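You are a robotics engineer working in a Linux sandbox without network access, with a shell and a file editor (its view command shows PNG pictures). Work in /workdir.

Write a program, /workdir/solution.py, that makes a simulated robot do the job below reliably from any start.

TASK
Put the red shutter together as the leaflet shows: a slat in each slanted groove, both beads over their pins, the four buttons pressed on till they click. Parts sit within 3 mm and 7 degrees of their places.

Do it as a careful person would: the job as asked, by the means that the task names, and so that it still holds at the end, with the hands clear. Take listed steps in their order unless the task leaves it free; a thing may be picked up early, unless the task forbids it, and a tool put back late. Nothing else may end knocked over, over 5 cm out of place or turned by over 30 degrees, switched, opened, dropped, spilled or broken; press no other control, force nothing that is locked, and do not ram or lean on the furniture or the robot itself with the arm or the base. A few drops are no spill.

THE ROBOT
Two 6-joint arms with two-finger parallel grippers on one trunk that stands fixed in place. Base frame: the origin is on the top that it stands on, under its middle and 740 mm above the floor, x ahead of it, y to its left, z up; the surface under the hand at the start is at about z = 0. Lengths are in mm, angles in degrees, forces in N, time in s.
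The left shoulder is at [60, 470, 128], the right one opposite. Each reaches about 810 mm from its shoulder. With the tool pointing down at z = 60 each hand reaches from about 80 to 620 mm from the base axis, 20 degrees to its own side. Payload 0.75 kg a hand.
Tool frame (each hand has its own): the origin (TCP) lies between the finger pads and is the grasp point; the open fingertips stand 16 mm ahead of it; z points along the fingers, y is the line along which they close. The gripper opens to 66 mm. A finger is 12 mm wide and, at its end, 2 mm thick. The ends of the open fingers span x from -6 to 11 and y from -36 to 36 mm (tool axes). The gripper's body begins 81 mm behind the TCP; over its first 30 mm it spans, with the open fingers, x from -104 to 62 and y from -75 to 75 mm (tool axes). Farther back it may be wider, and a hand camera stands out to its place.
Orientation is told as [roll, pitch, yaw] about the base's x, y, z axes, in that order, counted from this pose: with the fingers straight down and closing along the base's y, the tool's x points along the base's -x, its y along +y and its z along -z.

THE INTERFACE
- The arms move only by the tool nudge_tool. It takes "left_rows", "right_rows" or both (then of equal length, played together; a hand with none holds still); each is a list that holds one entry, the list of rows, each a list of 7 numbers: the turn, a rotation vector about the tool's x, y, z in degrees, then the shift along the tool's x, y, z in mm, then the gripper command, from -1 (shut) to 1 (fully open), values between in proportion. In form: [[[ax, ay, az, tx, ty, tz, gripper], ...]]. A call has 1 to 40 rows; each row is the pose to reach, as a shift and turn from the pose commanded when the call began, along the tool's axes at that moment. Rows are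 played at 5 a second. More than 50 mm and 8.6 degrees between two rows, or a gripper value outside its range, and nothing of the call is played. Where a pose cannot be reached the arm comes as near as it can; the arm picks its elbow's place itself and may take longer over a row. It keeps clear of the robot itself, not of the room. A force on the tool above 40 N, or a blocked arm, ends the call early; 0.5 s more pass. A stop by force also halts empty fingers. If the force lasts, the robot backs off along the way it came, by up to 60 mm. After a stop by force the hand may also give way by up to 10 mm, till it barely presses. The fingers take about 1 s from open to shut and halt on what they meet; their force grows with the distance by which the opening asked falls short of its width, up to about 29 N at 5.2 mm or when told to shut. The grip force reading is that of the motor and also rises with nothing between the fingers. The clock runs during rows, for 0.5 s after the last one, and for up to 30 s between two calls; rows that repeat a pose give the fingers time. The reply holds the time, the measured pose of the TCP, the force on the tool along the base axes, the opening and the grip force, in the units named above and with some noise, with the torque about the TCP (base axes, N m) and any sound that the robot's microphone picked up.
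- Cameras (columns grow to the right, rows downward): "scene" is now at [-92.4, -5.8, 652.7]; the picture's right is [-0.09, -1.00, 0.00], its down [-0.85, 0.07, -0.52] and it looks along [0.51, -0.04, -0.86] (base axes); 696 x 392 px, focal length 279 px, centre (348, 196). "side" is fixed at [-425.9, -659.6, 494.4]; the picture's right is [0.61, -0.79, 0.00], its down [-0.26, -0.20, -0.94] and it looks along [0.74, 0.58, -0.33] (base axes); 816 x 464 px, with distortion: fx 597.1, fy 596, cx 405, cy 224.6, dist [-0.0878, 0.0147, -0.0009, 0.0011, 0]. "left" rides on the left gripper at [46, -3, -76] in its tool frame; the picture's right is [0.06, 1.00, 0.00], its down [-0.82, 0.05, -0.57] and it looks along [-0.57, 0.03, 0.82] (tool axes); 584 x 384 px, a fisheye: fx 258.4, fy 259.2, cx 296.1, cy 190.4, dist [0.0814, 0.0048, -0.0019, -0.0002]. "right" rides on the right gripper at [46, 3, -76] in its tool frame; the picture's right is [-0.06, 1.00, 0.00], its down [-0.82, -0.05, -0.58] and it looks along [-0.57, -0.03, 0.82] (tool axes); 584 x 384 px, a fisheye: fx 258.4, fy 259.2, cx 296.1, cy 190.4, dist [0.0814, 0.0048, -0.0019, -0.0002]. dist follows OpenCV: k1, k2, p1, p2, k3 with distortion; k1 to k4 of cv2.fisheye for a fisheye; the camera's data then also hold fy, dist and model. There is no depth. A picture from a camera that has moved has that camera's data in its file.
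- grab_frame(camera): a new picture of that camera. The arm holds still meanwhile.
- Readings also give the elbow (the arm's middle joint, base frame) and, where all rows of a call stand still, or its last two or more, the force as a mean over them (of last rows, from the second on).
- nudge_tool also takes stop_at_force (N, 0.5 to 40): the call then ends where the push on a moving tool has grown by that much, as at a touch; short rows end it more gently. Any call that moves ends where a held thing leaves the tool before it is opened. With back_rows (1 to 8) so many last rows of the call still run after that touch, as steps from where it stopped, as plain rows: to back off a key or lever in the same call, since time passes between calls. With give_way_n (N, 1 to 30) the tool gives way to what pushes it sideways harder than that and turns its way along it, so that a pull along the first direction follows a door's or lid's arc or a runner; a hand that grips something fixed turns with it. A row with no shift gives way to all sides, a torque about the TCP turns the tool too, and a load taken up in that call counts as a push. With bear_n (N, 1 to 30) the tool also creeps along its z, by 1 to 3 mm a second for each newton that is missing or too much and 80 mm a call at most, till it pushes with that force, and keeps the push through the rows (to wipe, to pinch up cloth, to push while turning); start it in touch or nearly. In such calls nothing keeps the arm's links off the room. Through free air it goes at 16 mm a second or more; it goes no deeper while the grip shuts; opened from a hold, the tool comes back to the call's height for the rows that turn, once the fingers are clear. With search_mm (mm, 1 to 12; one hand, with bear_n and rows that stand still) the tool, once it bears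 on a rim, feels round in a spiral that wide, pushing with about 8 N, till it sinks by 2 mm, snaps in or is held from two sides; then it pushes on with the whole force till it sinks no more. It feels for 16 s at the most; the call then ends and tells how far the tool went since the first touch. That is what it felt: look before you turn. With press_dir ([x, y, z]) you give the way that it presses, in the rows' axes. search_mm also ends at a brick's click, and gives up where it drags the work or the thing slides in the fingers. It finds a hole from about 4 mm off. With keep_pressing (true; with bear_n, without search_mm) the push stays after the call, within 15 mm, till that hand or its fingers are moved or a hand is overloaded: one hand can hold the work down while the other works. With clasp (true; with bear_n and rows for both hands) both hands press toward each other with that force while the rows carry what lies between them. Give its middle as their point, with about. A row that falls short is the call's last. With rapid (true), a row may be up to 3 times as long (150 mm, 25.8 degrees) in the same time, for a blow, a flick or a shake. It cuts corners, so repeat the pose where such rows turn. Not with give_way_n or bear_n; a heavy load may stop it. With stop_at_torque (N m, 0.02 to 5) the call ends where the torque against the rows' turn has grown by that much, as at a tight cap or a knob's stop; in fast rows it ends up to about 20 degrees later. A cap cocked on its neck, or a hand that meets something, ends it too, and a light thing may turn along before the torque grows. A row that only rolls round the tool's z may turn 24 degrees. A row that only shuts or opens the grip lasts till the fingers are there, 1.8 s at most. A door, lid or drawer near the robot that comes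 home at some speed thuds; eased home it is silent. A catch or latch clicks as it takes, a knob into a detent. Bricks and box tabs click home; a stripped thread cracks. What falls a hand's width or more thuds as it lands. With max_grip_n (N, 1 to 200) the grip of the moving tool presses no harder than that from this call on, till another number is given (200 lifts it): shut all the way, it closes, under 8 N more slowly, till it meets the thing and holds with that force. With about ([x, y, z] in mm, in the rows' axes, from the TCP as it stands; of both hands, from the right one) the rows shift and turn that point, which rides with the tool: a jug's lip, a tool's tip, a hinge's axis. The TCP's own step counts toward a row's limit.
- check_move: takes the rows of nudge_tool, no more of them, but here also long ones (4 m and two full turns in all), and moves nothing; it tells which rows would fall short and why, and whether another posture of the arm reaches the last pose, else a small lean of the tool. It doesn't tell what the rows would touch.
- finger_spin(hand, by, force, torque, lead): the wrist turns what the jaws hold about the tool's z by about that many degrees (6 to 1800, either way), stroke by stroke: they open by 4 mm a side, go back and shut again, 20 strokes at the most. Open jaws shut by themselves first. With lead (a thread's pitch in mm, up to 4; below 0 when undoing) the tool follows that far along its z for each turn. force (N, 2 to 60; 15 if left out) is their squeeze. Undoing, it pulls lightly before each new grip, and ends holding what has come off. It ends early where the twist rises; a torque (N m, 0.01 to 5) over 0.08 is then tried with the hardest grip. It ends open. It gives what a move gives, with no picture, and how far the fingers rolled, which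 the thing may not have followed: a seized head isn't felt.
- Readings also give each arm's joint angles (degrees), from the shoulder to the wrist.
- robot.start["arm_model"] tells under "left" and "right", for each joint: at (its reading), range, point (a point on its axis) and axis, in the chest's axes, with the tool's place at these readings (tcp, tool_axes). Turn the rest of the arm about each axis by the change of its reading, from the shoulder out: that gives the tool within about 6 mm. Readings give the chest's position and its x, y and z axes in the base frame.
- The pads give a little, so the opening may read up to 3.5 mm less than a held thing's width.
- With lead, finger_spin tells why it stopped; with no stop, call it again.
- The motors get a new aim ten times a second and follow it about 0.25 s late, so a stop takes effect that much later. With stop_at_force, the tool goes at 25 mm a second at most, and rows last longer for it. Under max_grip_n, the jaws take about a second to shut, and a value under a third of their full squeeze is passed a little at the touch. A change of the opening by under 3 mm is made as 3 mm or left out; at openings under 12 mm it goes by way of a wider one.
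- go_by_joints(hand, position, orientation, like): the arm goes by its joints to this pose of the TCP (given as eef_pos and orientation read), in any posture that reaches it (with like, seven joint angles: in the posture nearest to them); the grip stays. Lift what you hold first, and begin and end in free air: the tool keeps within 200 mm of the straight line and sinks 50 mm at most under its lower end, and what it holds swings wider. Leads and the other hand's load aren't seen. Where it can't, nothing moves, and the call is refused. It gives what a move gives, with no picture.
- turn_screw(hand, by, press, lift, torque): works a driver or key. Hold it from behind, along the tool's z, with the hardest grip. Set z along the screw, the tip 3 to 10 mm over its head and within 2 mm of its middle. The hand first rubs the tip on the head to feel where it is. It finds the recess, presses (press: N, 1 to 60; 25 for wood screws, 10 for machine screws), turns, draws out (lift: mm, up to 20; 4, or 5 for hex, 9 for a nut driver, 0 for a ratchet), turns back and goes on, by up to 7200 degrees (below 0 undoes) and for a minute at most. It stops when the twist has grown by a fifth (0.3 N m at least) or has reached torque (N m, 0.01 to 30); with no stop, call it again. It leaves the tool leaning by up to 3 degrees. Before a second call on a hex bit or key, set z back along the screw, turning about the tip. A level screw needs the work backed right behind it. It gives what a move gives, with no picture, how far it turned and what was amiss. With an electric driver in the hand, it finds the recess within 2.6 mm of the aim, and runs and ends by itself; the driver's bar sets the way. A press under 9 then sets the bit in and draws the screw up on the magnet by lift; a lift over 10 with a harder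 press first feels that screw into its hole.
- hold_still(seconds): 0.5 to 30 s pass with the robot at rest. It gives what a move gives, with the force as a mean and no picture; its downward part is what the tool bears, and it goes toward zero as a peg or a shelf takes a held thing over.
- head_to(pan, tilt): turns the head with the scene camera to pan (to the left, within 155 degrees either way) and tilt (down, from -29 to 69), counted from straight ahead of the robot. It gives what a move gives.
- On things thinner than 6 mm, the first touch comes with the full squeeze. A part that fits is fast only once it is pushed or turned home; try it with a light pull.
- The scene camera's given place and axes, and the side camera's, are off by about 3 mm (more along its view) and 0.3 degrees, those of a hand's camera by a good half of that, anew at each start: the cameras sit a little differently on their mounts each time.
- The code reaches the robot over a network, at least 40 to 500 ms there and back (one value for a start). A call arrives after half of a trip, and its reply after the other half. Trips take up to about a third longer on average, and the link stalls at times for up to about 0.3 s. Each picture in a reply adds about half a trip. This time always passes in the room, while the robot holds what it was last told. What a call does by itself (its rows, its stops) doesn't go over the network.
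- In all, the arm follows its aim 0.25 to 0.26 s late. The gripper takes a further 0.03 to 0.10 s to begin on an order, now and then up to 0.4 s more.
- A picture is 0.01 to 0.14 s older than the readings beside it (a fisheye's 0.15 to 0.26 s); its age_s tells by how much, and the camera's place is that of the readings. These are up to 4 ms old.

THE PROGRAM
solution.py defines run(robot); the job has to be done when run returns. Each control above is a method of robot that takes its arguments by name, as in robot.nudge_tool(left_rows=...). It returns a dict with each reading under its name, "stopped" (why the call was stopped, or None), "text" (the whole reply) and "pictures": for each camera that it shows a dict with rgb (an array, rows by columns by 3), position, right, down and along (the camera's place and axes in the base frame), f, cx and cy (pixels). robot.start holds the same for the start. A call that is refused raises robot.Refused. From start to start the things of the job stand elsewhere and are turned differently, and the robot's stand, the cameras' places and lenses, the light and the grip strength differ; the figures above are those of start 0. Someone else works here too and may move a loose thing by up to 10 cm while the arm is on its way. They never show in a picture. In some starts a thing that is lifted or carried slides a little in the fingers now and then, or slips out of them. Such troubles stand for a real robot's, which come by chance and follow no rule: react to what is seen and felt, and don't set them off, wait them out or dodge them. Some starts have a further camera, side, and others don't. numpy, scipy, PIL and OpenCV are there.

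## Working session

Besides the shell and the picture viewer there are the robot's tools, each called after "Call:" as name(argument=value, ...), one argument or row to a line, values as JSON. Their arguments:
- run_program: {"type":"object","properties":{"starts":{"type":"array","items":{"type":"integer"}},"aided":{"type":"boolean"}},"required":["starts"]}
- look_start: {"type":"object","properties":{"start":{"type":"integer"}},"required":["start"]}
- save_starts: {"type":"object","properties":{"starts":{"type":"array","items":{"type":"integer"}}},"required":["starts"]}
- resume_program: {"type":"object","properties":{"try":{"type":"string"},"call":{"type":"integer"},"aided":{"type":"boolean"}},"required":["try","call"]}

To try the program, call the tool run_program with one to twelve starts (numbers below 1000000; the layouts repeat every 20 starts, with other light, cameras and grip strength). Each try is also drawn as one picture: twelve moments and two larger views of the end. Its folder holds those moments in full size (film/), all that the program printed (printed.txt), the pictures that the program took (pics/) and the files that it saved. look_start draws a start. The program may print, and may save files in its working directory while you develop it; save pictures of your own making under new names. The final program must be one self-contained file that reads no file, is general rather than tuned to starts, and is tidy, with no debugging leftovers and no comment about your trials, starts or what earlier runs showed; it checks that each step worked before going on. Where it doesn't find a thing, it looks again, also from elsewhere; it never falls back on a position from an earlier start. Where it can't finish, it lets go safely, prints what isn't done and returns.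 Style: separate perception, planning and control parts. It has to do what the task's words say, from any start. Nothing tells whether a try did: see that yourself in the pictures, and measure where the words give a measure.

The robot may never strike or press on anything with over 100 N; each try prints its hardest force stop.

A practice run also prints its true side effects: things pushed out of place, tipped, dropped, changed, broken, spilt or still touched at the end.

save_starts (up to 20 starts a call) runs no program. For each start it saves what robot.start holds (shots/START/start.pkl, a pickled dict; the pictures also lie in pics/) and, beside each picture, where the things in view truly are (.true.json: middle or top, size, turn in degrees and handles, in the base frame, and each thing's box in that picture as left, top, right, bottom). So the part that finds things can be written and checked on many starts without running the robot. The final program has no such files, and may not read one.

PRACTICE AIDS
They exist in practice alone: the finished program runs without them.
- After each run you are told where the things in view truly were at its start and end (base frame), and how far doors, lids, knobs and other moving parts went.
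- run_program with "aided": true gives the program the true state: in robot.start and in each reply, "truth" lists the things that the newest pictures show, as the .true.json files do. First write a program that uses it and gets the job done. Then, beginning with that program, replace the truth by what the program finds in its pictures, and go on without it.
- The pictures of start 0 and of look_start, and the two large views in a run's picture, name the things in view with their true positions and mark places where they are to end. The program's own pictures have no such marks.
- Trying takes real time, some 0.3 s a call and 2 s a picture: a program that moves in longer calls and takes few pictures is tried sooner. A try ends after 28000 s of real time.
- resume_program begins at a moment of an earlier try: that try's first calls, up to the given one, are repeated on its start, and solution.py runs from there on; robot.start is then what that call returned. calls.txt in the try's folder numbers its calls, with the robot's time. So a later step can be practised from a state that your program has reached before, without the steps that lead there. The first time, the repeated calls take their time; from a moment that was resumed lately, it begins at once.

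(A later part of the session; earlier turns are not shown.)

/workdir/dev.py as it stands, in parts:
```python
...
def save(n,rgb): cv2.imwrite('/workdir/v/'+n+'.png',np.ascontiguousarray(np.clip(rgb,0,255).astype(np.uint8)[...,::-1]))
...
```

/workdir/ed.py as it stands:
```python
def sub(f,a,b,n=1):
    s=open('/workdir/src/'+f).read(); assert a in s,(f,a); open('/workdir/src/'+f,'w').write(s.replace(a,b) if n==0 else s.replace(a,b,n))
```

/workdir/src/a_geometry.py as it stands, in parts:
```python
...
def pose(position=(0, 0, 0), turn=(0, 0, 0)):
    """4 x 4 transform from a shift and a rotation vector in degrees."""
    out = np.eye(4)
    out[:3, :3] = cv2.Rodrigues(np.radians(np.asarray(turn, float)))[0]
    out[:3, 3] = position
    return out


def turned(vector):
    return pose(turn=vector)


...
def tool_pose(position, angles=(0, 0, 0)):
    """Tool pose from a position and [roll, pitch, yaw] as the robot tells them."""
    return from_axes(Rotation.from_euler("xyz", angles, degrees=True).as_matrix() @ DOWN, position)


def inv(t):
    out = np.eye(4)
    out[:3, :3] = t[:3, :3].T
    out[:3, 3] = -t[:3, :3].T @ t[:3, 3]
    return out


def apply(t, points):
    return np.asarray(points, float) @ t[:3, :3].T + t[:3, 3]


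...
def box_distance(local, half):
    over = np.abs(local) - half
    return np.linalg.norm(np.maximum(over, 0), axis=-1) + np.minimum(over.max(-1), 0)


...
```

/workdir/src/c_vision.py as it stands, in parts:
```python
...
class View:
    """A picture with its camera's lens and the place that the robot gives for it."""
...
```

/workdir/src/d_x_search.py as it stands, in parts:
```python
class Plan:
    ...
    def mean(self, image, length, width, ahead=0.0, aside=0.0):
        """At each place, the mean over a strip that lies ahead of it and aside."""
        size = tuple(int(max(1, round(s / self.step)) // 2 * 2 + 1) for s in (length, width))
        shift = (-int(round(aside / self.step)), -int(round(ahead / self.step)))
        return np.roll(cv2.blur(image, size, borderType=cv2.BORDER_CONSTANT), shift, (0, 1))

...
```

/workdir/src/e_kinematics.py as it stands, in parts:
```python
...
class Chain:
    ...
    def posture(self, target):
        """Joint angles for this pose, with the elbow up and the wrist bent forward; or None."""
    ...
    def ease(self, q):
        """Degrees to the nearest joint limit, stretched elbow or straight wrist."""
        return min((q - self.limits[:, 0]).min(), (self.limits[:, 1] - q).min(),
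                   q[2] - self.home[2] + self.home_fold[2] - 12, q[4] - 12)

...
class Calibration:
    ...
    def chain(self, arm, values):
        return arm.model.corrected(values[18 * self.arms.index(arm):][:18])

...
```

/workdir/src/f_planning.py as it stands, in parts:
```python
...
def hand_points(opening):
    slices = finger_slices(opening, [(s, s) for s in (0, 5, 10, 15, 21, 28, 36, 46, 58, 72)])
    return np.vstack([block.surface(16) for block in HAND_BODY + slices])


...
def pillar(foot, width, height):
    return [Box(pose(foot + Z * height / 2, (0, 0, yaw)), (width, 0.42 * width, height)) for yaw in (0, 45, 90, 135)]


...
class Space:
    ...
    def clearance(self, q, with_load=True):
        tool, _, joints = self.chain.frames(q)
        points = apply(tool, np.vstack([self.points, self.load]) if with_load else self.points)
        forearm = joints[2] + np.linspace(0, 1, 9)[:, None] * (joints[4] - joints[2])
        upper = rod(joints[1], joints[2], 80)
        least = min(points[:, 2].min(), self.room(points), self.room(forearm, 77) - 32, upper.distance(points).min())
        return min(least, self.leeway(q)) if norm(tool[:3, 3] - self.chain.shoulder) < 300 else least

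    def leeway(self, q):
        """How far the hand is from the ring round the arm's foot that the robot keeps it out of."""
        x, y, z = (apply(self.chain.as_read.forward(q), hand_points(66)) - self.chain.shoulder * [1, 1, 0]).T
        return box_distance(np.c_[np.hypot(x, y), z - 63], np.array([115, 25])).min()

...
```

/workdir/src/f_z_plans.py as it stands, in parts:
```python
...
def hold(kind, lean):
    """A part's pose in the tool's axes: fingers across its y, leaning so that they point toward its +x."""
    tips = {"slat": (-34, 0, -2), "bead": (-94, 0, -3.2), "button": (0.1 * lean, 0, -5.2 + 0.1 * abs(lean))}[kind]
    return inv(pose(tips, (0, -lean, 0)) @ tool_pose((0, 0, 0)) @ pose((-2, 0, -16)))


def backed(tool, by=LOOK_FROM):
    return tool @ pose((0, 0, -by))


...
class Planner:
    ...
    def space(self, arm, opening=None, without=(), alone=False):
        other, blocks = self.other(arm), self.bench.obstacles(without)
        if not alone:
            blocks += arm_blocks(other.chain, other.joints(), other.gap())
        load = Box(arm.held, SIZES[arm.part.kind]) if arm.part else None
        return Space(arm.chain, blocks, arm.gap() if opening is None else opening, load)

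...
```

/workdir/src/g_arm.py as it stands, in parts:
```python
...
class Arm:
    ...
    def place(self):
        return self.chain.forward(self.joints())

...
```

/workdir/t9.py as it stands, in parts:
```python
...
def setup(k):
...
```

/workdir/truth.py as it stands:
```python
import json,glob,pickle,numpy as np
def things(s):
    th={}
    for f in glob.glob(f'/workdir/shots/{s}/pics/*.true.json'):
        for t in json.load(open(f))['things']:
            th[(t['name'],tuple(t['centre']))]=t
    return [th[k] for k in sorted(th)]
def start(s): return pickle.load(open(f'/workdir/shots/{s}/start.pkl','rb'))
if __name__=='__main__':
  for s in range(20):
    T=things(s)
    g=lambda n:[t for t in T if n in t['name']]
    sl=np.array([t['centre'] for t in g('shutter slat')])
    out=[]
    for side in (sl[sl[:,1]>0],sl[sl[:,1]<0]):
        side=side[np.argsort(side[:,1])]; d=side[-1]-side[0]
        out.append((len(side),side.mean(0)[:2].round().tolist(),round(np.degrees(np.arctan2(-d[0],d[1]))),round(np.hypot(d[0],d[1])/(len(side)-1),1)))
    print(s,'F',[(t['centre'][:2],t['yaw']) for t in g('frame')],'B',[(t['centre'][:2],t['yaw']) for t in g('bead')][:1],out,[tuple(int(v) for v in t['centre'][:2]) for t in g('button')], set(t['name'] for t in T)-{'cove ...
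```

```bash
cd /workdir && cat src/g_arm.py hooks.py
```

```text
# ============================== control ==============================

CAMERA_SEATS = {"left": (46.4, -2.8, -76.0), "right": (46.4, 2.8, -76.0)}        # in the tools' axes


class Link:
    """The robot, with its newest readings."""

    def __init__(self, robot):
        self.robot, self.reading, self.clicked = robot, dict(robot.start), False
        self.chest = from_axes(np.array(robot.start["chest axes"]).T, robot.start["chest position"])

    def call(self, name, **arguments):
        try:
            reply = getattr(self.robot, name)(**arguments)
        except self.robot.Refused as refusal:
            raise Blocked(str(refusal)) from refusal
        self.reading.update(reply)
        self.clicked |= any(sound in str(reply.get("heard", "")) for sound in ("click", "snap"))
        return reply

    def picture(self, camera):
        return View(self.call("grab_frame", camera=camera)["pictures"][camera])


class Friction:
    """How far each joint's aim has to lead it, from its load and the way it moves; learnt as the arm lands."""

    USUAL = np.array([[0, 0.14, 0, 0], [-0.1, 0.2, -0.15, 0.09], [-0.1, 0.2, -0.1, 0.03],
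                      [0, 0.15, -0.2, 0], [0.05, 0.17, -0.2, 0], [0, 0.17, 0, 0]])
    SPREAD, NOISE = np.array([0.08, 0.08, 0.03, 0.03]), 0.1

    def __init__(self):
        self.factors = self.USUAL.copy()
        self.doubt = np.tile(np.diag(self.SPREAD ** 2), (6, 1, 1))

    @staticmethod
    def terms(loads, way):
        return np.stack([np.ones(6), way, loads, way * np.abs(loads)], 1)

    def lead(self, loads, way):
        return (self.factors * self.terms(loads, way)).sum(1)

    def learn(self, loads, way, lead):
        surprise = np.clip(lead - self.lead(loads, way), -0.3, 0.3)
        for j, terms in enumerate(self.terms(loads, way)):
            if way[j]:
                self.doubt[j, :2, :2] += np.eye(2) * 0.012 ** 2
                gain = self.doubt[j] @ terms / (terms @ self.doubt[j] @ terms + self.NOISE ** 2)
                self.factors[j] += gain * surprise[j]
                self.doubt[j] -= np.outer(gain, terms @ self.doubt[j])


class Arm:
    """One arm: `model` is the arm as its readings tell it, `chain` as it truly is."""

    STIFFNESS = np.radians([43, 265, 227, 10, 37, 10])          # N m a degree

    def __init__(self, link, side):
        self.link, self.side = link, side
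        self.aim, self.aim_known = self.read(), False
        mount = inv(self.aim) @ View(link.robot.start["pictures"][side]).place
        mount[:3, 3] = CAMERA_SEATS[side]
        self.model = self.chain = Chain(link.reading["arm_model"][side], link.chest, mount)
        self.friction = Friction()
        self.opening, self.part, self.held = self.width(), None, None

    def value(self, name):
        return self.link.reading[f"{self.side}_{name}"]

    def read(self):
        return tool_pose(self.value("eef_pos"), self.value("orientation"))

    def width(self):
        return self.value("width")

    def gap(self):
        return max(self.opening, self.width())

    def joints(self):
        rough = np.array(self.value("joint angles"))[JOINTS]
        exact = self.model.solve(self.read(), rough)
        return rough if exact is None or np.abs(exact - rough).max() > 3 else exact

    def place(self):
        return self.chain.forward(self.joints())

    def look(self):
        view = self.link.picture(self.side)
        view.joints = self.joints()
        self.locate(view)
        return view

    def locate(self, view):
        view.tool = self.chain.forward(view.joints)
        view.place = view.tool @ self.chain.mount

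    def aim_for(self, q, way=np.zeros(6), push=None):
        """The aim that brings the joints there, moving that way; push is a point and a force to bring to bear on it."""
        aim = q + self.friction.lead(self.model.loads(q), way)
        if push is not None:
            _, axes, points = self.chain.frames(q)
            aim = aim + (np.cross(push[0] - points, push[1]) * axes).sum(1) / 1000 / self.STIFFNESS
        return self.model.forward(aim)

    def renew_aim(self):
        """Sets the aim afresh to where the arm is; for free air."""
        aim = self.aim_for(self.joints())
        angles = Rotation.from_matrix(aim[:3, :3] @ DOWN).as_euler("xyz", degrees=True)
        self.link.call("go_by_joints", hand=self.side, position=aim[:3, 3].tolist(), orientation=angles.tolist(),
                       like=list(self.value("joint angles")))
        self.aim, self.aim_known = aim, True

    def play(self, aims, **options):
        """Plays these aims, one a row. Tells whether all of them were played."""
        grip = float(np.clip(self.opening / 33 - 1, -1, 1))
        aims = [step for a, b in zip([self.aim, *aims], aims) for step in steps_between(a, b, 48, 8)]
        for first in range(0, len(aims), 40):
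            some = aims[first:first + 40]
            steps = [inv(self.aim) @ aim for aim in some]
            rows = [[*turn_of(step).tolist(), *step[:3, 3].tolist(), grip] for step in steps]
            reply = self.link.call("nudge_tool", **{f"{self.side}_rows": [rows]}, **options)
            self.aim = some[-1]
            if reply["stopped"] or "short by" in reply["text"]:
                self.aim, self.aim_known = self.aim_for(self.joints()), False
                return False
        return True

    def paced(self, path, pace):
        """The path cut into rows of at most so many millimetres, with a gentle start and end."""
        poses = [self.chain.forward(q) for q in path]
        steps = np.array([gap(a, b) for a, b in zip(poses, poses[1:])])
        costs = np.maximum(np.linalg.norm(steps[:, :3], axis=1) / pace, np.linalg.norm(steps[:, 3:], axis=1) / 6.5)
        marks = np.r_[0, np.cumsum(costs + 1e-6)]
        shares = np.r_[0.5, np.ones(int(np.ceil(max(marks[-1] - 1.1, 0)))), 0.4, 0.2]
        stops = np.r_[0, np.cumsum(shares)] / shares.sum() * marks[-1]
        return np.stack([np.interp(stops, marks, joint) for joint in np.transpose(path)], 1)

    def follow(self, path, pace=38.0, free=True, **options):
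        """Goes along a path of postures, each joint's aim leading it by its friction."""
        rows = self.paced(path, pace)
        changes = np.diff(rows, axis=0)
        moves = np.abs(changes).sum(0) > 0.07
        ways = np.sign(changes) * moves
        aims = [self.aim_for(q, way) for q, way in zip([rows[0], *rows[1:], rows[-1]], [ways[0], *ways, ways[-1]])]
        done = self.play(aims, **options)
        if done and free:
            read, loads = self.joints(), self.model.loads(rows[-1])
            slid = np.abs(rows[-1] - rows[max(-5, -len(rows))]) > 0.5
            aimed = self.model.solve(self.aim, read)
            if self.aim_known and aimed is not None:
                self.friction.learn(loads, ways[-1] * slid, aimed - read)
        return done

    def push(self, point, force):
        """Brings this force to bear on a point that the hand touches."""
        q = self.joints()
        way = np.sign(np.linalg.solve(self.chain.jacobian(q)[1], np.r_[force, 0, 0, 0])) * [0, 1, 1, 0, 0, 0]
        return self.play([self.aim_for(q, way, (point, force))] * 2)

    def grip(self, opening, rows=2):
        self.opening = opening
        self.play([self.aim] * rows)


# ---- dev hooks
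import pickle,time,traceback
np.set_printoptions(precision=2,suppress=True,linewidth=200)
LOG=[]
def note(*a): LOG.append(a)
_call=Link.call
def call(self,name,**k):
    self.n=getattr(self,'n',0)+1
    r=_call(self,name,**k)
    extra=[l for l in r['text'].split('\n') if not l.startswith(('clock','left_','right_','chest','head pan','stops so far','stopped')) and 'joints allow' not in l] if name!='grab_frame' else []
    if extra or r.get('stopped'): print('  [%d]'%self.n,name,(r.get('stopped') or '')[:150],' | '.join(extra)[:200])
    note('call',self.n,name,k,{a:b for a,b in r.items() if a not in('pictures','text')}); return r
Link.call=call
_pic=Link.picture
def picture(self,camera):
    v=_pic(self,camera); self.p=getattr(self,'p',-1)+1; v.n=self.p; note('pic',v.n,self.n); v.camera=camera; return v
Link.picture=picture
_fit=fit_shape
def fit_shape(view,shape,seen,spread,reaches=(8,5,3,2),pivot=None,blockers=()):
    f=_fit(view,shape,seen,spread,reaches,pivot,blockers)
    name=[k for k,v in globals().items() if v is shape and k.endswith('SHAPE')]
    rec=('fit',getattr(view,'n',-1),getattr(view,'camera','scene'),name[0] if name else '?',seen,spread,reaches,pivot,[(b.place,2*b.half) for b in blockers],f.seen,f.count,f.share,view.place.copy(),getattr(view,'joints',None),f.covariance)
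    f.rec=rec
    return f
_fit_in=fit_in
LAST={}
def fit_in(view,shape,place,*a,**k):
    f=_fit_in(view,shape,place,*a,**k); LOG.append(f.rec+(place,)); LAST.setdefault('fits',[]).append('%d/%.2f'%(f.count,f.share)); return f
def fits(): return ' '.join(LAST.pop('fits',[])[:6])
_learn=Friction.learn
def learn(self,loads,way,lead):
    note('land',id(self),loads,way,lead,self.lead(loads,way)); _learn(self,loads,way,lead)
Friction.learn=learn
def six(t): return np.r_[t[:3,3],turn_of(t)].round(1)
def wrap(cls,name,before=None,after=None):
    f=getattr(cls,name)
    def g(self,*a,**k):
        s=before(self,*a,**k) if before else None
        r=f(self,*a,**k)
        if after: after(self,r,s,*a,**k)
        return r
    setattr(cls,name,g)
def pn(link): return 'c%d p%d'%(getattr(link,'n',0),getattr(link,'p',-1))
wrap(Job,'take',lambda J,part,seat,way: print(pn(J.link),'TAKE',part.kind,part.place[:3,3].round(),'->',seat[:3,3].round(),way.arm.side,way.lean,'t=%.0f'%J.link.reading['clock']))
wrap(Job,'look_for',lambda J,*a: fits(),lambda J,r,s,kind,point,*a: print(pn(J.link),'look',kind,point.round(),'lacking',J.bench.lacking(kind)))
wrap(Job,'pass_slat',lambda J,g: print(pn(J.link),' PASS'))
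wrap(Job,'set_down',lambda J,*a: print(pn(J.link),' SET DOWN'))
def _a(J,r,s,arm,place,fitting):
    LAST['place']=place=lifted(place,-fitting.above); print('   above',six(inv(place)@arm.place()@arm.held),arm.side)
wrap(Job,'line_up',None,_a)
def _a(J,r,s,arm,seat):
    place=LAST.pop('place'); note('lower',arm.part.kind,arm.side,r)
    print('   last',six(inv(place)@arm.place()@arm.held),'F',arm.value('wrist_force')) if r else print('   MISS')
wrap(Job,'insert',lambda *a: LAST.pop('place',0),_a)
def _a(B,r,s,arm,view,h): print('   p%d standing d'%view.n,gap(s,arm.held).round(1),'F',arm.value('wrist_force'),fits(),'' if r else 'NOFIT')
wrap(Bench,'see_standing',lambda B,arm,*a: (fits(),arm.held)[1],_a)
def _b(B,arm,view): fits(); return arm.held
def _a(B,r,s,arm,view):
    d=gap(s,arm.held).round(1)
    if 'place' in LAST: print('   p%d stage'%view.n,six(inv(LAST['place'])@arm.place()@arm.held),'F',arm.value('wrist_force'),'d',d,fits(),'' if r else 'NOFIT')
    else: print('   p%d held d'%view.n,d,fits(),'' if r else 'NOFIT')
wrap(Bench,'see_held',_b,_a)
wrap(Bench,'see_frame',lambda *a: fits(),lambda B,r,s,arm,view: print('   p%d NOFRAME'%view.n,fits()) if r is B.frame and B.free_seats('bead') else None)
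wrap(Bench,'see_seated',lambda *a: fits(),lambda B,r,s,arm,view,part: print('   p%d seated'%view.n,None if r is None else six(r),fits()))
_off=Bench.see_offered
def see_offered(view,place):
    fits(); r=_off(view,place); print('   p%d offered'%view.n,six(inv(place)@r),fits()); return r
Bench.see_offered=staticmethod(see_offered)
def _a(A,r,s,point,force): print('   push',norm(force),A.value('eef_pos'),A.value('wrist_force'))
wrap(Arm,'push',None,_a)
def dump(): pickle.dump(LOG,open('log.pkl','wb'))
_run=run
def run(robot):
    t=time.time(); c=time.process_time()
    try: (go if 'go' in globals() else _run)(robot)
    except Exception: print(traceback.format_exc()[-1200:])
    finally: dump(); print('END real %.0f cpu %.0f'%(time.time()-t,time.process_time()-c))
```

```bash
cd /workdir && cat src/h_job.py; cat dev.py t9.py t25.py
```

```text
class Fitting:
    """How a kind of part is lowered into its seat.

    ends: the points of it that go in first; within: how well they have to be lined up; heights over the seat: where it
    is lined up, where it is lowered to, what it has to get below there, and where it is let go; aside: how far from the
    seat the frame is sighted."""

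    def __init__(self, ends, within, heights, aside=0.0):
        self.ends, self.within, self.aside = np.array(ends, float), within, aside
        self.above, self.trial, self.caught, self.last = heights

    def offsets(self, place, part):
        return apply(inv(place) @ part, self.ends) - self.ends


FITTINGS = {"slat": Fitting([(79, 0, -18), (-79, 0, -18)], (0.5, 1.2, 2), (47, 31, 34.5, 22)),
            "bead": Fitting([(130, 0, 0), (-130, 0, 0)], (0.7, 0.7, 2), (25, 13, 17.5, 2), aside=50),
            "button": Fitting([(0, 0, -8)], (0.45, 0.45, 2), (14, 5.5, 8.2, 2))}
TRIES = [(0, 0, 0), (0, 0, 0), (-1, 0, 0), (0, -0.7, 0), (1, 0, 0), (-1, 0.7, 0)]       # shifts of the aim, try by try
SETBACKS, STEPS = 25, 120           # so many at the most before the job is given up


class Job:
    """The steps of the leaflet."""

    def __init__(self, robot):
        self.link = Link(robot)
        self.arms = [Arm(self.link, side) for side in ("left", "right")]
        self.bench = Bench(View(robot.start["pictures"]["scene"]), self.arms)
        self.planner = Planner(self.bench)
        self.misses = 0             # how often the part in hand has missed its seat
        self.trail = None           # where a part was lost that has not been looked for yet
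        self.unchecked = None       # the arm, the part and the tool's pose of a release that has not been checked yet

    # ---- moves

    def travel(self, arm, path, **options):
        done = arm.follow(path, **options)
        self.check_grip(arm)
        return done

    def go(self, arm, target):
        """Takes an arm to a pose or a posture, round whatever is in the way."""
        goal = arm.chain.posture(target) if np.shape(target) == (4, 4) else target
        if goal is None:
            raise Blocked("a pose is out of reach")
        if np.abs(arm.joints() - goal).max() < 1:
            return
        if not arm.aim_known:
            arm.renew_aim()
        if not self.travel(arm, self.planner.space(arm).route(arm.joints(), goal, [self.planner.rest(arm)])):
            raise Blocked("an arm was stopped on its way")

    def straight(self, arm, *targets, pace=10.0, **options):
        path, space = [arm.joints()], self.planner.space(arm)
        for target in targets:
            leg = space.line(path[-1], target)
            if leg is None:
                raise Blocked("a pose is out of reach")
            path += leg[1:]
        return self.travel(arm, path, pace=pace, **options)

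    def park(self, arm):
        self.go(arm, self.planner.rest(arm))

    # ---- getting ready, and finding things

    def prepare(self):
        if not self.bench.find_frame(View(self.link.robot.start["pictures"]["scene"])):
            raise Blocked("the frame is not to be seen")
        self.link.call("head_to", pan=0, tilt=62)
        for arm in self.arms:
            self.park(arm)
        self.bench.find_frame(self.link.picture("scene"))
        for arm in self.arms:
            self.calibrate(arm)
            self.park(arm)
        self.survey(*SEATS)

    def calibrate(self, arm):
        side = np.sign(arm.chain.shoulder[1])
        for x, y, z, roll, pitch, yaw in ((-50, 130, 190, 0, 0, -30), (-70, 90, 130, -25, 0, 0), (-80, 140, 140, 0, -25, -80),
                                          (-20, 170, 130, 10, 20, 10), (-130, 110, 140, -15, -20, -20)):
            tool = self.bench.frame @ tool_pose((x, side * y, z), (side * roll, pitch, side * yaw))
            if self.planner.space(arm).allows(tool, 25) is not None:
                self.go(arm, tool)
                self.bench.see_frame(arm, arm.look())

    def survey(self, *kinds):
        """Looks for the parts that are not accounted for: with the scene camera, then closely with a hand's."""
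        for arm in self.arms:
            self.park(arm)
        scene = self.link.picture("scene")
        for kind in kinds:
            visited = []
            for hint in self.bench.hints(scene, kind):
                point = hint.place[:3, 3]
                if self.bench.lacking(kind) and self.bench.is_new(hint) and all(norm(point - p) > 50 for p in visited):
                    visited.append(point)
                    self.look_for(kind, point, hint.place[:3, 0 if kind == "bead" else 1])

    def look_for(self, kind, point, across=Y):
        try:
            arm, posture = self.planner.viewpoint(point, across)
            self.park(self.planner.other(arm))
            arm.opening = WIDE
            self.go(arm, posture)
        except Blocked:
            return
        self.bench.find(arm, arm.look(), kind, point)

    def search(self, kind):
        """Looks where a part was lost, then over the whole table from afar, then patch by patch."""
        trail, self.trail = self.trail, None
        if trail is not None:
            self.look_for(kind, trail * [1, 1, 0])
        if self.bench.lacking(kind):
            self.survey(kind)
        for x, y in itertools.product((60, 260, 460), range(-450, 451, 180)):
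            if not self.bench.loose(kind):
                self.look_for(kind, np.array([x, y, 0.0]))
        if not self.bench.loose(kind):
            raise GiveUp(f"a {kind} is not to be found")

    def lose(self, part, near, why):
        self.bench.forget(part, near)
        self.trail = near
        raise Blocked(f"a {part.kind} {why}")

    # ---- taking a part

    def check_grip(self, arm):
        if arm.part and not -4 < arm.width() - SIZES[arm.part.kind][1] < 3:
            part, arm.part = arm.part, None
            self.lose(part, (arm.place() @ arm.held)[:3, 3], "is not in the fingers")

    def take(self, part, seat, way):
        arm, held = way.arm, hold(part.kind, way.lean)
        self.park(self.planner.other(arm))
        part.place, part.seat = part.place @ way.spin, seat
        arm.opening = OPENINGS[part.kind]
        for _ in range(4):
            before = part.place
            self.go(arm, backed(before @ inv(held)))
            if not self.bench.see_loose(arm, arm.look(), part):
                self.lose(part, before[:3, 3], "is not where it was")
            if norm(gap(before, part.place)[:3]) < 8:
                break
        tool = part.place @ inv(held)
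        self.planner.failed.append(tool)
        self.straight(arm, backed(tool, 26), tool)
        arm.grip(0)
        gripped = inv(arm.place()) @ part.place
        if norm(gripped[:3, 3] - held[:3, 3]) > 8 or not -4 < arm.width() - SIZES[part.kind][1] < 3:
            self.release(arm, OPENINGS[part.kind], -LOOK_FROM * tool[:3, 2])
            self.lose(part, part.place[:3, 3], "was not gripped")
        self.planner.failed.pop()
        arm.part, arm.held = part, from_axes(held[:3, :3], gripped[:3, 3] * [1, 0, 1])
        self.straight(arm, backed(arm.place(), 45))

    def release(self, arm, opening, away):
        """Opens the fingers and draws them back by this shift."""
        arm.part = None
        arm.grip(opening)
        self.straight(arm, shifted(arm.place(), away))

    def pass_slat(self, giver):
        taker, part = self.planner.other(giver), giver.part
        held = hold("slat", next((way.lean for way in self.planner.puts(taker, "slat", part.seat)), 0))
        flip = turned((0, 180, 0))
        self.go(giver, self.planner.meeting(giver, taker, giver.held, held @ flip) @ inv(giver.held))
        self.bench.see_held(giver, giver.look())
        place = giver.place() @ giver.held @ flip
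        taker.opening = 40
        self.go(taker, backed(place @ inv(held)))
        place = self.bench.see_offered(taker.look(), place)
        self.straight(taker, place @ inv(held))
        taker.grip(0)
        self.check_grip(giver)
        if not -4 < taker.width() - SLAT[1] < 3:
            self.release(taker, 40, -LOOK_FROM * taker.place()[:3, 2])
            raise Blocked("the other hand missed the slat")
        taker.part, taker.held = part, held
        self.release(giver, 40, -LOOK_FROM * giver.place()[:3, 2])
        self.park(giver)

    def set_down(self, arm, seat=None):
        part = arm.part
        place = self.planner.free_spot(arm, seat)
        self.go(arm, lifted(place, LOOK_FROM) @ inv(arm.held))
        self.straight(arm, lifted(place, 10) @ inv(arm.held), place @ inv(arm.held), pace=6, free=False)
        part.place = place
        self.release(arm, OPENINGS[part.kind], Z * LOOK_FROM)

    # ---- putting a part in its place

    def deliver(self, arm):
        """Puts the held part in its seat, or gets it into another grip."""
        self.check_grip(arm)
        part = arm.part
        self.park(self.planner.other(arm))
        ways = self.planner.puts(arm, part.kind, part.seat, arm.held)
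        if not ways and part.kind == "slat":
            self.pass_slat(arm)
        elif not ways:
            self.set_down(arm, part.seat)
        elif self.insert(arm, part.seat @ ways[0].spin):
            part.place, part.seated = self.bench.frame @ part.seat, True
            self.unchecked = (arm, part, arm.place())
            self.release(arm, RELEASES[part.kind], part.place[:3, 2] * 45)
        else:
            self.misses += 1
            if part.kind == "button":       # a miss tilts it in the fingers
                self.set_down(arm, part.seat)
            raise Blocked(f"a {part.kind} missed its seat")

    def sight(self, arm, seat, fitting):
        """Looks at the frame and the held part; gives the seat's pose as seen from here."""
        aside = pose(-X * np.sign(seat[0, 3]) * fitting.aside)
        self.go(arm, self.bench.frame @ aside @ lifted(seat, fitting.above + 9) @ inv(arm.held))
        view = arm.look()
        frame = self.bench.see_frame(arm, view)
        self.bench.see_held(arm, view)
        return frame @ seat

    def gauge(self, arm, seat, fitting):
        """Stands the held button on the bead beside its pin, to see how it sits in the fingers; gives the seat's pose."""
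        beside = self.bench.frame @ pose(-Y * np.sign(seat[1, 3]) * 32) @ seat
        self.go(arm, lifted(beside, 25) @ inv(arm.held))
        self.straight(arm, lifted(beside, 8) @ inv(arm.held), lifted(beside, -5) @ inv(arm.held), pace=4, free=False)
        self.bench.see_standing(arm, arm.look(), beside[2, 3])
        self.straight(arm, lifted(beside, fitting.above + 8) @ inv(arm.held), free=False)
        return self.bench.frame @ seat

    def line_up(self, arm, place, fitting):
        self.straight(arm, lifted(place, 8) @ inv(arm.held), place @ inv(arm.held))
        for _ in range(4):
            if (np.abs(fitting.offsets(place, arm.place() @ arm.held)) < fitting.within).all():
                return
            self.straight(arm, place @ inv(arm.held))

    def insert(self, arm, seat):
        """Lowers the held part into its seat, or takes it up again if it misses. Tells whether it went in."""
        fitting, self.link.clicked = FITTINGS[arm.part.kind], False
        place = (self.gauge if arm.part.kind == "button" else self.sight)(arm, seat, fitting)
        place = place @ pose(TRIES[self.misses % len(TRIES)])
        self.line_up(arm, lifted(place, fitting.above), fitting)
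        self.straight(arm, lifted(place, fitting.trial) @ inv(arm.held), pace=4, free=False)
        self.bench.see_held(arm, arm.look())
        heights = fitting.offsets(place, arm.place() @ arm.held)[:, 2]
        if heights.max() > fitting.caught:
            self.straight(arm, shifted(arm.place(), place[:3, 2] * (fitting.above + 9 - heights.min())), free=False)
            return False
        self.straight(arm, lifted(place, fitting.last) @ inv(arm.held), pace=4, free=False)
        self.misses = 0
        return True

    def press(self, arm, part, forces):
        """Presses on a part's top with the shut fingertips, harder and harder till it clicks."""
        up, tool = part.place[:3, 2], arm.place()
        tip = apply(tool, (2 - np.clip(40 * tool[:3, 0] @ up, -5, 5), 0, 16))
        top = part.place[:3, 3] + up * SIZES[part.kind][2] / 2
        arm.grip(0)
        self.straight(arm, shifted(tool, top - tip + up * 14), shifted(tool, top - tip + up * 5))
        self.straight(arm, shifted(tool, top - tip), pace=3, free=False)
        for force in forces:
            if self.link.clicked or not arm.push(top, -up * force):
                break
        self.straight(arm, shifted(arm.place(), up * 40), free=False)

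    def settle(self, arm, part, tool):
        """Sees that a part which was let go is in its seat, and presses it home if need be."""
        if part.kind != "bead":
            for height in (45, 90):
                self.go(arm, shifted(tool, part.place[:3, 2] * height))
                arm.grip(WIDE)
                off = self.bench.see_seated(arm, arm.look(), part)
                if off is not None:
                    break
            else:
                self.unchecked = None
                self.lose(part, part.place[:3, 3], "is not in its seat")
            if part.kind == "slat" and off[2, 3] > 3:
                self.press(arm, part, (5, 10))
                raise Blocked("a slat had to be pushed home")
            if part.kind == "button" and not self.link.clicked:
                self.press(arm, part, (7, 12, 17, 22, 26, 29))
                if not self.link.clicked:
                    raise Blocked("a button did not click")
        self.unchecked = None

    # ---- the whole job

    def advance(self, kind):
        holder = next((arm for arm in self.arms if arm.part), None)
        if holder:
            self.deliver(holder)
        elif self.unchecked:
            self.settle(*self.unchecked)
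        elif self.trail is not None or not self.bench.loose(kind):
            self.search(kind)
        else:
            seats = self.bench.free_seats(kind)
            self.take(*self.planner.choose(kind, seats[:1] if kind == "slat" else seats))

    def assemble(self):
        self.prepare()
        setbacks = 0
        for _ in range(STEPS):
            kinds = [kind for kind in SEATS if self.bench.free_seats(kind)]
            if not kinds and not self.unchecked:
                return
            try:
                self.advance(kinds[0] if kinds else None)
            except Blocked as setback:
                print(f"Setback: {setback}.")
                setbacks += 1
                if setbacks > SETBACKS:
                    break
        raise GiveUp("too much went wrong")

    def withdraw(self):
        """Sets down what is held and takes the hands clear."""
        for step in (self.set_down, self.park):
            for arm in self.arms:
                try:
                    if arm.part or step == self.park:
                        step(arm)
                except Blocked as trouble:
                    print(f"The {arm.side} arm could not withdraw: {trouble}.")

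    def report(self):
        for kind in SEATS:
            if self.bench.free_seats(kind):
                print(f"Not done: {len(self.bench.free_seats(kind))} of {COUNTS[kind]} {kind}s are not in place.")
        if self.unchecked:
            print(f"Not done: the last {self.unchecked[1].kind} is not known to be home.")


def run(robot):
    job = Job(robot)
    try:
        job.assemble()
    except (Blocked, GiveUp) as trouble:
        print(f"Giving up: {trouble}.")
    job.withdraw()
    job.report()
import glob,pickle,sys
exec(''.join(open(f).read() for f in sorted(glob.glob('/workdir/src/*.py'))))
np.set_printoptions(precision=2,suppress=True,linewidth=220)
def save(n,rgb): cv2.imwrite('/workdir/v/'+n+'.png',np.ascontiguousarray(np.clip(rgb,0,255).astype(np.uint8)[...,::-1]))
def overlay(view,items,s=2,blockers=()):
    im=cv2.resize(view.rgb,None,fx=s,fy=s,interpolation=cv2.INTER_CUBIC).clip(0,255).astype(np.uint8)
    for shape,seen in items:
        idx,px,n,cr=shape.visible(view,seen,blockers)
        if not len(idx): continue
        off,found,hid=find_edges(view,px,n,cr,shape.paint,2)
        for p,o,f,h in zip(px,off,found,hid):
            col=(0,255,0) if f and abs(o)<.8 else ((0,128,255) if h else (255,255,0))
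            cv2.circle(im,tuple(np.round((p+.5)*s-.5).astype(int)),1,col,-1)
    return im
def grid(ims,cols):
    ims=list(ims)
    while len(ims)%cols: ims.append(np.zeros_like(ims[0]))
    return np.vstack([np.hstack(ims[i:i+cols]) for i in range(0,len(ims),cols)])
class FakeRobot:
    class Refused(Exception): pass
    def __init__(s,k):
        import truth; s.start=truth.start(k)
import json,os
def rundir(r): return sorted(glob.glob('/workdir/runs/%03d_*'%r))[0] if isinstance(r,int) else '/workdir/runs/'+r
def loadlog(r): return pickle.load(open(rundir(r)+'/log.pkl','rb'))
def picfiles(r): return [f for f in sorted(glob.glob(rundir(r)+'/pics/*.png'),key=lambda f:int(os.path.basename(f).split('_')[0])) if not os.path.basename(f).startswith('000')]
def loadview(r,n):
    f=picfiles(r)[n]
    d=json.load(open(f[:-4]+'.json')); d['rgb']=cv2.imread(f)[...,::-1]
    return View(d)
def showfits(r,ns,s=1.5,cols=3,name='a',crop=None):
    L=loadlog(r); ims=[]
    for n in ns:
        v=loadview(r,n); im=cv2.resize(v.rgb,None,fx=s,fy=s,interpolation=cv2.INTER_CUBIC).clip(0,255).astype(np.uint8)
        for l in L:
            if l[0]=='fit' and l[1]==n and l[3] in globals():
                shape=globals()[l[3]]; idx,px,nr,cr=shape.visible(v,l[9],[Box(a,b) for a,b in l[8]])
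                if not len(idx): continue
                off,found,hid=find_edges(v,px,nr,cr,shape.paint,2)
                for p,o,f,h in zip(px,off,found,hid):
                    col=(0,255,0) if f and abs(o)<.8 else ((0,128,255) if h else (255,255,0))
                    cv2.circle(im,tuple(np.round((p+.5)*s-.5).astype(int)),1,col,-1)
        if crop: im=im[int(crop[1]*s):int(crop[3]*s),int(crop[0]*s):int(crop[2]*s)].copy()
        cv2.putText(im,str(n),(5,18),0,.6,(0,255,255),2); ims.append(im)
    h=max(i.shape[0] for i in ims); w=max(i.shape[1] for i in ims)
    save(name,grid([np.pad(i,((0,h-i.shape[0]),(0,w-i.shape[1]),(0,0))) for i in ims],cols))
def bestfits(r,shape):
    best={}
    for l in loadlog(r):
        if l[0]=='fit' and l[3]==shape and l[2]!='scene' and (l[1] not in best or l[11]*min(l[10],30)>best[l[1]][11]*min(best[l[1]][10],30)): best[l[1]]=l
    return best
def zoom(v,shape,seen,blockers=(),half=None,size=300,text='',dots=True):
    c=v.pixels(seen[:3,3]); half=half or max(20,int(258*20/norm(seen[:3,3]))); s=size/(2*half)
    M=np.array([[s,0,size/2-s*c[0]],[0,s,size/2-s*c[1]]]); im=cv2.warpAffine(v.rgb,M,(size,size),flags=cv2.INTER_CUBIC).clip(0,255).astype(np.uint8)
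    idx,px,nr,cr=shape.visible(v,seen,blockers)
    if len(idx) and dots:
        off,found,hid=find_edges(v,px,nr,cr,shape.paint,2)
        for p,o,f,h in zip(px,off,found,hid):
            cv2.circle(im,tuple(np.round(M@np.r_[p,1]).astype(int)),2,(0,255,0) if f and abs(o)<.8 else ((0,128,255) if h else (255,255,0)),-1)
    cv2.putText(im,text,(5,18),0,.55,(0,255,255),2); return im
def calls(r,p0,p1,side=None):
    L=loadlog(r); pic={l[1]:l[2] for l in L if l[0]=='pic'}
    for l in L:
        if l[0]=='call' and pic[p0]<=l[1]<=pic.get(p1,1e9):
            k,rep=l[3],l[4]
            if l[2]=='grab_frame': print(l[1],'pic',[n for n in pic if pic[n]==l[1]],k); continue
            for s in ('left','right'):
                if s+'_rows' in k or k.get('hand')==s: print(l[1],l[2],s,len(k[s+'_rows'][0]) if s+'_rows' in k else '',rep['clock'],rep[s+'_eef_pos'],rep[s+'_orientation'],'F',rep[s+'_wrist_force'],'w',rep[s+'_width'],rep[s+'_grasp_force'],rep['stopped'] or '')
from dev import *
import truth,time,sys
def setup(k):
    J=Job(FakeRobot(k)); J.bench.find_frame(View(J.link.reading['pictures']['scene'])); T=truth.things(k)
    J.bench.frame=pose((np.array(J.bench.frame[:3,3])-[40,20,0]).__truediv__(50).round()*50+[40,20,0])
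    sl=np.array([t['centre'] for t in T if 'shutter slat' in t['name']])
    for side in (sl[sl[:,1]>0],sl[sl[:,1]<0]):
        side=side[np.argsort(side[:,1])]; d=side[-1]-side[0]
        for c in side: J.bench.parts.append(Part('slat',pose(c,(0,0,np.degrees(np.arctan2(-d[0],d[1]))))))
    for t in T:
        if 'bead' in t['name']: J.bench.parts.append(Part('bead',pose(np.array(t['centre'])-[0,0,.5],(0,0,t['yaw']))))
        if 'button' in t['name']: J.bench.parts.append(Part('button',pose(t['centre'])))
    for p in J.bench.parts: J.bench.stands+=[(p.kind,b.moved(p.place)) for b in STANDS[p.kind]]
    return J
if __name__=='__main__':
  for k in (map(int,sys.argv[1:]) if sys.argv[1:] else range(20)):
    J=setup(k); out=[]; t=time.time()
    for kind in SEATS:
        while J.bench.free_seats(kind):
            seats=J.bench.free_seats(kind); seats=seats[:1] if kind=='slat' else seats
            try: part,seat,a=J.planner.choose(kind,seats)
            except Blocked as e: out.append('!!'+str(e)); break
            T=J.planner.options([part],[seat]); _,a,b=T[part,0]
            part.seat=seat; part.place=J.bench.frame@seat; part.seated=True
            out.append(f"{a.arm.side[0]}{a.lean}{b.arm.side[0].upper()+str(b.lean) if (a.arm,a.lean)!=(b.arm,b.lean) else ''}({min(a.merit,b.merit):.0f})")
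        out.append('|')
    print(k,J.bench.frame[:2,3],' '.join(out),round(time.time()-t),flush=True)
from t9 import *
J=setup(5); arm=J.arms[1]
part=[p for p in J.bench.parts if p.kind=='button' and abs(p.place[1,3]+369)<3][0]
J.bench.parts=[part]
sp=J.planner.space(arm,34,[part],alone=True)
print(arm.chain.limits.T,arm.chain.hand)
for lean in (0,14,28,40,-14,-28,-40):
    rows=[]
    for spin in range(0,360,20):
        o=[]
        for h in (0,50):
            tool=lifted(part.place,h)@turned((0,0,spin))@inv(hold('button',lean)); q=arm.chain.posture(tool)
            o+=[np.nan,np.nan] if q is None else [arm.chain.ease(q),sp.clearance(q,False)]
        rows.append((min(o[1],o[3]) if min(o[0],o[2])>0 else -99,spin,np.array(o),q))
    print(lean,*sorted(rows,key=lambda r:-r[0])[0])
v=View(truth.start(5)['pictures']['scene']); save('a',cv2.resize(v.rgb[170:392,400:696],None,fx=4,fy=4,interpolation=cv2.INTER_CUBIC))
```

```bash
cd /workdir && cat > t25.py <<'EOF'
from t9 import *
J=setup(5); arm=J.arms[1]
part=[p for p in J.bench.parts if p.kind=='button' and abs(p.place[1,3]+369)<3][0]
allp=list(J.bench.parts)
for name,parts in (('all',allp),('alone',[part])):
  J.bench.parts=parts
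  if name=='alone': J.bench.stands=[]
  sp=J.planner.space(arm,34,[part],alone=True)
  print(name)
  for lean in (0,14,28,-14,-28,-35,-40,-45):
    rows=[]
    for spin in range(0,360,10):
        o=[]
        t0=part.place@turned((0,0,spin))@inv(hold('button',lean))
        for tool in (t0,backed(t0)):
            q=arm.chain.posture(tool)
            o+=[np.nan]*3 if q is None else [arm.chain.ease(q),sp.clearance(q,False),sp.leeway(q)]
        rows.append((min(o[1],o[4]) if min(o[0],o[3])>0 else -99,spin,np.array(o),q))
    print(lean,*sorted(rows,key=lambda r:-r[0])[0])
print([ (p.kind,p.place[:3,3].round()) for p in allp if p.kind=='button'])
v=View(truth.start(5)['pictures']['scene']); save('a',cv2.resize(v.rgb[170:392,400:696],None,fx=4,fy=4,interpolation=cv2.INTER_CUBIC))
EOF
python3 t25.py; cat exp13.py
```

```text
all
0 -22.800086399911855 70 [ 15.22 -22.8  -22.8   22.06 -14.2  -14.2 ] [ 60.59 -41.8  155.94  -0.    65.91  -9.45]
14 -17.68854831959581 250 [  0.56 -17.69 -16.36   0.63   0.56   0.56] [ 63.72 -25.68 148.26  -1.6   71.31 174.37]
28 -9.301811716006213 260 [ 2.27 -9.3  -9.3   2.58  9.85  9.85] [ 70.38 -10.71 140.64  -4.6   77.74 172.42]
-14 -13.848743556078063 60 [ 23.15 -13.85 -13.85  30.36   4.14   4.14] [ 60.27 -24.48 147.64   0.07  70.89   0.19]
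-28 -1.5712625371449036 60 [30.7  -1.57 -1.08 38.53 20.36 20.36] [ 60.2   -9.1  139.47   0.1   77.68   0.11]
-35 -2.386638112193282 70 [34.11 -2.39 -2.39 42.3   4.19 20.47] [ 65.83  -2.05 135.7   -2.41  81.34  -3.1 ]
-40 -4.240973660559376 80 [36.   -4.24 -4.24 42.27 18.02 18.02] [ 72.02   2.47 133.6   -5.15  83.73  -5.6 ]
-45 -4.492557748781245 80 [38.35 -4.49 -2.85 39.52 16.4  21.08] [ 72.47   7.35 130.99  -5.33  86.48  -5.06]
alone
0 -22.800086399911855 70 [ 15.22 -22.8  -22.8   22.06 -14.2  -14.2 ] [ 60.59 -41.8  155.94  -0.    65.91  -9.45]
14 -17.68854831959581 250 [  0.56 -17.69 -16.36   0.63   0.56   0.56] [ 63.72 -25.68 148.26  -1.6   71.31 174.37]
28 -9.301811716006213 260 [ 2.27 -9.3  -9.3   2.58  9.85  9.85] [ 70.38 -10.71 140.64  -4.6   77.74 172.42]
-14 -13.848743556078063 60 [ 23.15 -13.85 -13.85  30.36   4.14   4.14] [ 60.27 -24.48 147.64   0.07  70.89   0.19]
-28 -1.5712625371449036 60 [30.7  -1.57 -1.08 38.53 20.36 20.36] [ 60.2   -9.1  139.47   0.1   77.68   0.11]
-35 -2.386638112193282 70 [34.11 -2.39 -2.39 42.3   4.19 20.47] [ 65.83  -2.05 135.7   -2.41  81.34  -3.1 ]
-40 -4.240973660559376 80 [36.   -4.24 -4.24 42.27 18.02 18.02] [ 72.02   2.47 133.6   -5.15  83.73  -5.6 ]
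-45 -2.8451973416557905 80 [38.35 -2.85 -2.85 39.52 16.4  21.08] [ 72.47   7.35 130.99  -5.33  86.48  -5.06]
[('button', array([-38., -97.,   8.])), ('button', array([ 117., -369.,    8.])), ('button', array([117., 274.,   8.])), ('button', array([ 248., -316.,    8.]))]
import re
def go(robot):
    L=Link(robot); arm=Arm(L,'right'); S=arm.chain.shoulder*[1,1,0]
    def short(tools,g=34):
        rows=[]
        for t in tools:
            s=inv(arm.aim)@t; rows.append([*turn_of(s).tolist(),*s[:3,3].tolist(),g/33-1])
        t=robot.check_move(right_rows=[rows])['text']
        m=re.search(r'\(row (\d+): ([^;]*)',t)
        return (int(m.group(1)),m.group(2)) if m else (len(rows)+1,'')
    R=pose(S,(0,0,45)); rs=list(range(190,79,-3))
    print('z:',3,15,30,45,60,75,90,105,120,150)
    for lean,spin in ((0,0),(-14,0),(-28,0),(-35,0),(-42,0),(14,0),(0,45),(0,90),(0,135),(28,135),(42,140)):
        out=[]
        for z in (3,15,30,45,60,75,90,105,120,150):
            tool=lambda r,z: R@pose((r,0,z),(0,0,spin))@pose(turn=(0,-lean,0))@tool_pose((0,0,0))@pose((-2,0,-16))
            k,why=short([tool(250,z)]+[tool(r,z) for r in rs])
            out.append('r1' if k==1 else '%d%s'%(([250]+rs)[k-2],'' if 'body' in why else '*'))
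        print(lean,spin,*out)
```

```bash
cd /workdir && cat runs/020*/printed.txt | head -20; cat > t28.py <<'EOF'
from t9 import *
J=setup(5); arm=J.arms[1]; S=arm.chain.shoulder*[1,1,0]
R=pose(S,(0,0,45)); rs=list(range(190,79,-3))
lines=[l.split() for l in open(glob.glob('runs/020*/printed.txt')[0]) if l[0] in '-0123456789']
zs=(3,15,30,45,60,75,90,105,120,150)
data=[]
for l in lines:
    lean,spin=int(l[0]),int(l[1])
    for z,v in zip(zs,l[2:]):
        if v[0]!='r' and v[-1]!='*': data.append((lean,spin,z,int(v)))
tool=lambda lean,spin,r,z: R@pose((r,0,z),(0,0,spin))@pose(turn=(0,-lean,0))@tool_pose((0,0,0))@pose((-2,0,-16))
def pred(d,rad,z0,z1,op):
    lean,spin,z,_=d
    for r in np.arange(190,79,-1.5):
        x,y,zz=(apply(tool(lean,spin,r,z),hand_points(op))-S).T
        if box_distance(np.c_[np.hypot(x,y),zz-(z0+z1)/2],np.array([rad,(z1-z0)/2])).min()<0: return r+1.5
    return 82
for prm in ((115,38,88,66),(115,42,88,66),(113,42,86,66),(115,46,88,66),(115,38,88,34)):
    e=np.array([pred(d,*prm)-d[3] for d in data]); print(prm,np.abs(e).mean())
    for lean,spin in dict.fromkeys(d[:2] for d in data): print('  ',lean,spin,[ (d[2],round(x)) for d,x in zip(data,e) if d[:2]==(lean,spin) and d[2]<=45])
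EOF
python3 t28.py
```

```text
z: 3 15 30 45 60 75 90 105 120 150
0 0 133 133 124 121 121 118 88 82* 82* 82*
-14 0 115 115 115 115 118 118 82* 82* 82* 82*
-28 0 106 109 115 115 115 115 82* 82* 82* 82*
-35 0 100 106 115 115 115 115 82* 82* 82* 82*
-42 0 97 103 115 115 115 115 82* 82* 82* 82*
14 0 250 148 142 133 124 121 91 82* 82* 82*
0 45 166 166 154 151 145 139 103 91 82* 82*
0 90 175 172 169 163 157 151 109 97 85 82*
0 135 175 175 169 160 151 142 94 85 82* 82*
28 135 142 142 142 142 142 142 97 85 82* 82*
42 140 r1 r1 r1 r1 r1 r1 r1 r1 r1 r1
END real 24 cpu 1
(115, 38, 88, 66) 9.549295774647888
   0 0 [(3, 42), (15, 12), (30, 15), (45, 14)]
   -14 0 [(3, 15), (15, 15), (30, 12), (45, 10)]
   -28 0 [(3, 9), (15, 6), (30, 2), (45, 2)]
   -35 0 [(3, 9), (15, 6), (30, 0), (45, 2)]
   -42 0 [(3, 8), (15, 6), (30, -2), (45, 0)]
   14 0 [(3, -58), (15, 44), (30, 16), (45, 16)]
   0 45 [(3, 15), (15, 14), (30, 20), (45, 15)]
   0 90 [(3, 16), (15, 2), (30, 2), (45, 3)]
   0 135 [(3, 10), (15, 2), (30, 2), (45, 4)]
   28 135 [(3, 8), (15, 8), (30, 6), (45, 6)]
(115, 42, 88, 66) 9.528169014084508
   0 0 [(3, 42), (15, 12), (30, 15), (45, 14)]
   -14 0 [(3, 15), (15, 15), (30, 12), (45, 10)]
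   -28 0 [(3, 9), (15, 6), (30, 2), (45, 2)]
   -35 0 [(3, 9), (15, 4), (30, -2), (45, 2)]
   -42 0 [(3, 8), (15, 3), (30, -3), (45, 0)]
   14 0 [(3, -58), (15, 44), (30, 16), (45, 16)]
   0 45 [(3, 15), (15, 14), (30, 20), (45, 15)]
   0 90 [(3, 16), (15, 2), (30, 2), (45, 3)]
   0 135 [(3, 10), (15, 2), (30, 2), (45, 4)]
   28 135 [(3, 8), (15, 8), (30, 6), (45, 6)]
(113, 42, 86, 66) 7.246478873239437
   0 0 [(3, 9), (15, 9), (30, 14), (45, 10)]
   -14 0 [(3, 12), (15, 12), (30, 10), (45, 8)]
   -28 0 [(3, 6), (15, 4), (30, -2), (45, -2)]
   -35 0 [(3, 8), (15, 3), (30, -3), (45, -2)]
   -42 0 [(3, 4), (15, 2), (30, -4), (45, -2)]
   14 0 [(3, -58), (15, 44), (30, 14), (45, 14)]
   0 45 [(3, 12), (15, 12), (30, 16), (45, 14)]
   0 90 [(3, -3), (15, 0), (30, 0), (45, 2)]
   0 135 [(3, 0), (15, 0), (30, 0), (45, 3)]
   28 135 [(3, 4), (15, 4), (30, 4), (45, 3)]
(115, 46, 88, 66) 9.443661971830986
   0 0 [(3, 42), (15, 12), (30, 15), (45, 14)]
   -14 0 [(3, 15), (15, 15), (30, 12), (45, 10)]
   -28 0 [(3, 8), (15, 6), (30, 0), (45, 2)]
   -35 0 [(3, 8), (15, 4), (30, -2), (45, 2)]
   -42 0 [(3, 4), (15, 3), (30, -4), (45, 0)]
   14 0 [(3, -58), (15, 44), (30, 16), (45, 16)]
   0 45 [(3, 15), (15, 14), (30, 20), (45, 15)]
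   0 90 [(3, 16), (15, 2), (30, 2), (45, 3)]
   0 135 [(3, 10), (15, 2), (30, 2), (45, 4)]
   28 135 [(3, 8), (15, 8), (30, 6), (45, 6)]
(115, 38, 88, 34) 11.112676056338028
   0 0 [(3, 42), (15, 15), (30, 18), (45, 16)]
   -14 0 [(3, 18), (15, 18), (30, 15), (45, 14)]
   -28 0 [(3, 12), (15, 10), (30, 4), (45, 4)]
   -35 0 [(3, 14), (15, 9), (30, 3), (45, 4)]
   -42 0 [(3, 10), (15, 9), (30, 3), (45, 4)]
   14 0 [(3, -58), (15, 44), (30, 20), (45, 20)]
   0 45 [(3, 15), (15, 3), (30, 9), (45, 6)]
   0 90 [(3, 16), (15, -15), (30, -15), (45, -14)]
   0 135 [(3, 10), (15, -9), (30, -9), (45, -6)]
   28 135 [(3, -2), (15, -2), (30, -2), (45, -3)]
```

```bash
cd /workdir && python3 - <<'EOF'
from ed import sub
sub('f_planning.py',"z - 63], np.array([115, 25]))","z - 64], np.array([113, 22]))")
sub('f_planning.py',"(width, 0.42 * width, height)) for yaw in (0, 45, 90, 135)]","(width, 0.27 * width, height)) for yaw in range(0, 180, 30)]")
EOF
time python3 t9.py 5 13 6; cat truth.py; cat exp10.py
```

```text
5 [290. -80.] r0(26) r0(26) r0(26) r0(25) l0R0(25) l0R0(25) l0R0(25) l0R0(25) l0(20) | r0(24) l0(24) | r0(25) l0(28) r0(27) !!no button is in reach | 23
13 [390. -30.] r0(26) r0(25) r0(25) r0(25) l0R0(25) l0R0(25) l0R0(25) l10(19) l0(23) | r0(23) r0(23) | r0(28) l0(28) r-28(21) l0(28) | 20
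6 [390. -80.] r0(26) r0(26) r0(26) r0(25) l0R0(26) l0R0(25) l0R0(25) l0R0(25) l0R0(25) | r0(23) l0(23) | r0(22) l-28(18) r0(28) l0(28) | 24
import json,glob,pickle,numpy as np
def things(s):
    th={}
    for f in glob.glob(f'/workdir/shots/{s}/pics/*.true.json'):
        for t in json.load(open(f))['things']:
            th[(t['name'],tuple(t['centre']))]=t
    return [th[k] for k in sorted(th)]
def start(s): return pickle.load(open(f'/workdir/shots/{s}/start.pkl','rb'))
if __name__=='__main__':
  for s in range(20):
    T=things(s)
    g=lambda n:[t for t in T if n in t['name']]
    sl=np.array([t['centre'] for t in g('shutter slat')])
    out=[]
    for side in (sl[sl[:,1]>0],sl[sl[:,1]<0]):
        side=side[np.argsort(side[:,1])]; d=side[-1]-side[0]
        out.append((len(side),side.mean(0)[:2].round().tolist(),round(np.degrees(np.arctan2(-d[0],d[1]))),round(np.hypot(d[0],d[1])/(len(side)-1),1)))
    print(s,'F',[(t['centre'][:2],t['yaw']) for t in g('frame')],'B',[(t['centre'][:2],t['yaw']) for t in g('bead')][:1],out,[tuple(int(v) for v in t['centre'][:2]) for t in g('button')], set(t['name'] for t in T)-{'cover bead','shutter slat','wooden button','red shutter frame'})
_ss=Bench.see_seated
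def see_seated(self,arm,view,part):
    r=_ss(self,arm,view,part)
    return np.eye(4) if r is None else r
Bench.see_seated=see_seated
real	1m8.940s
user	1m8.767s
sys	0m0.179s
```

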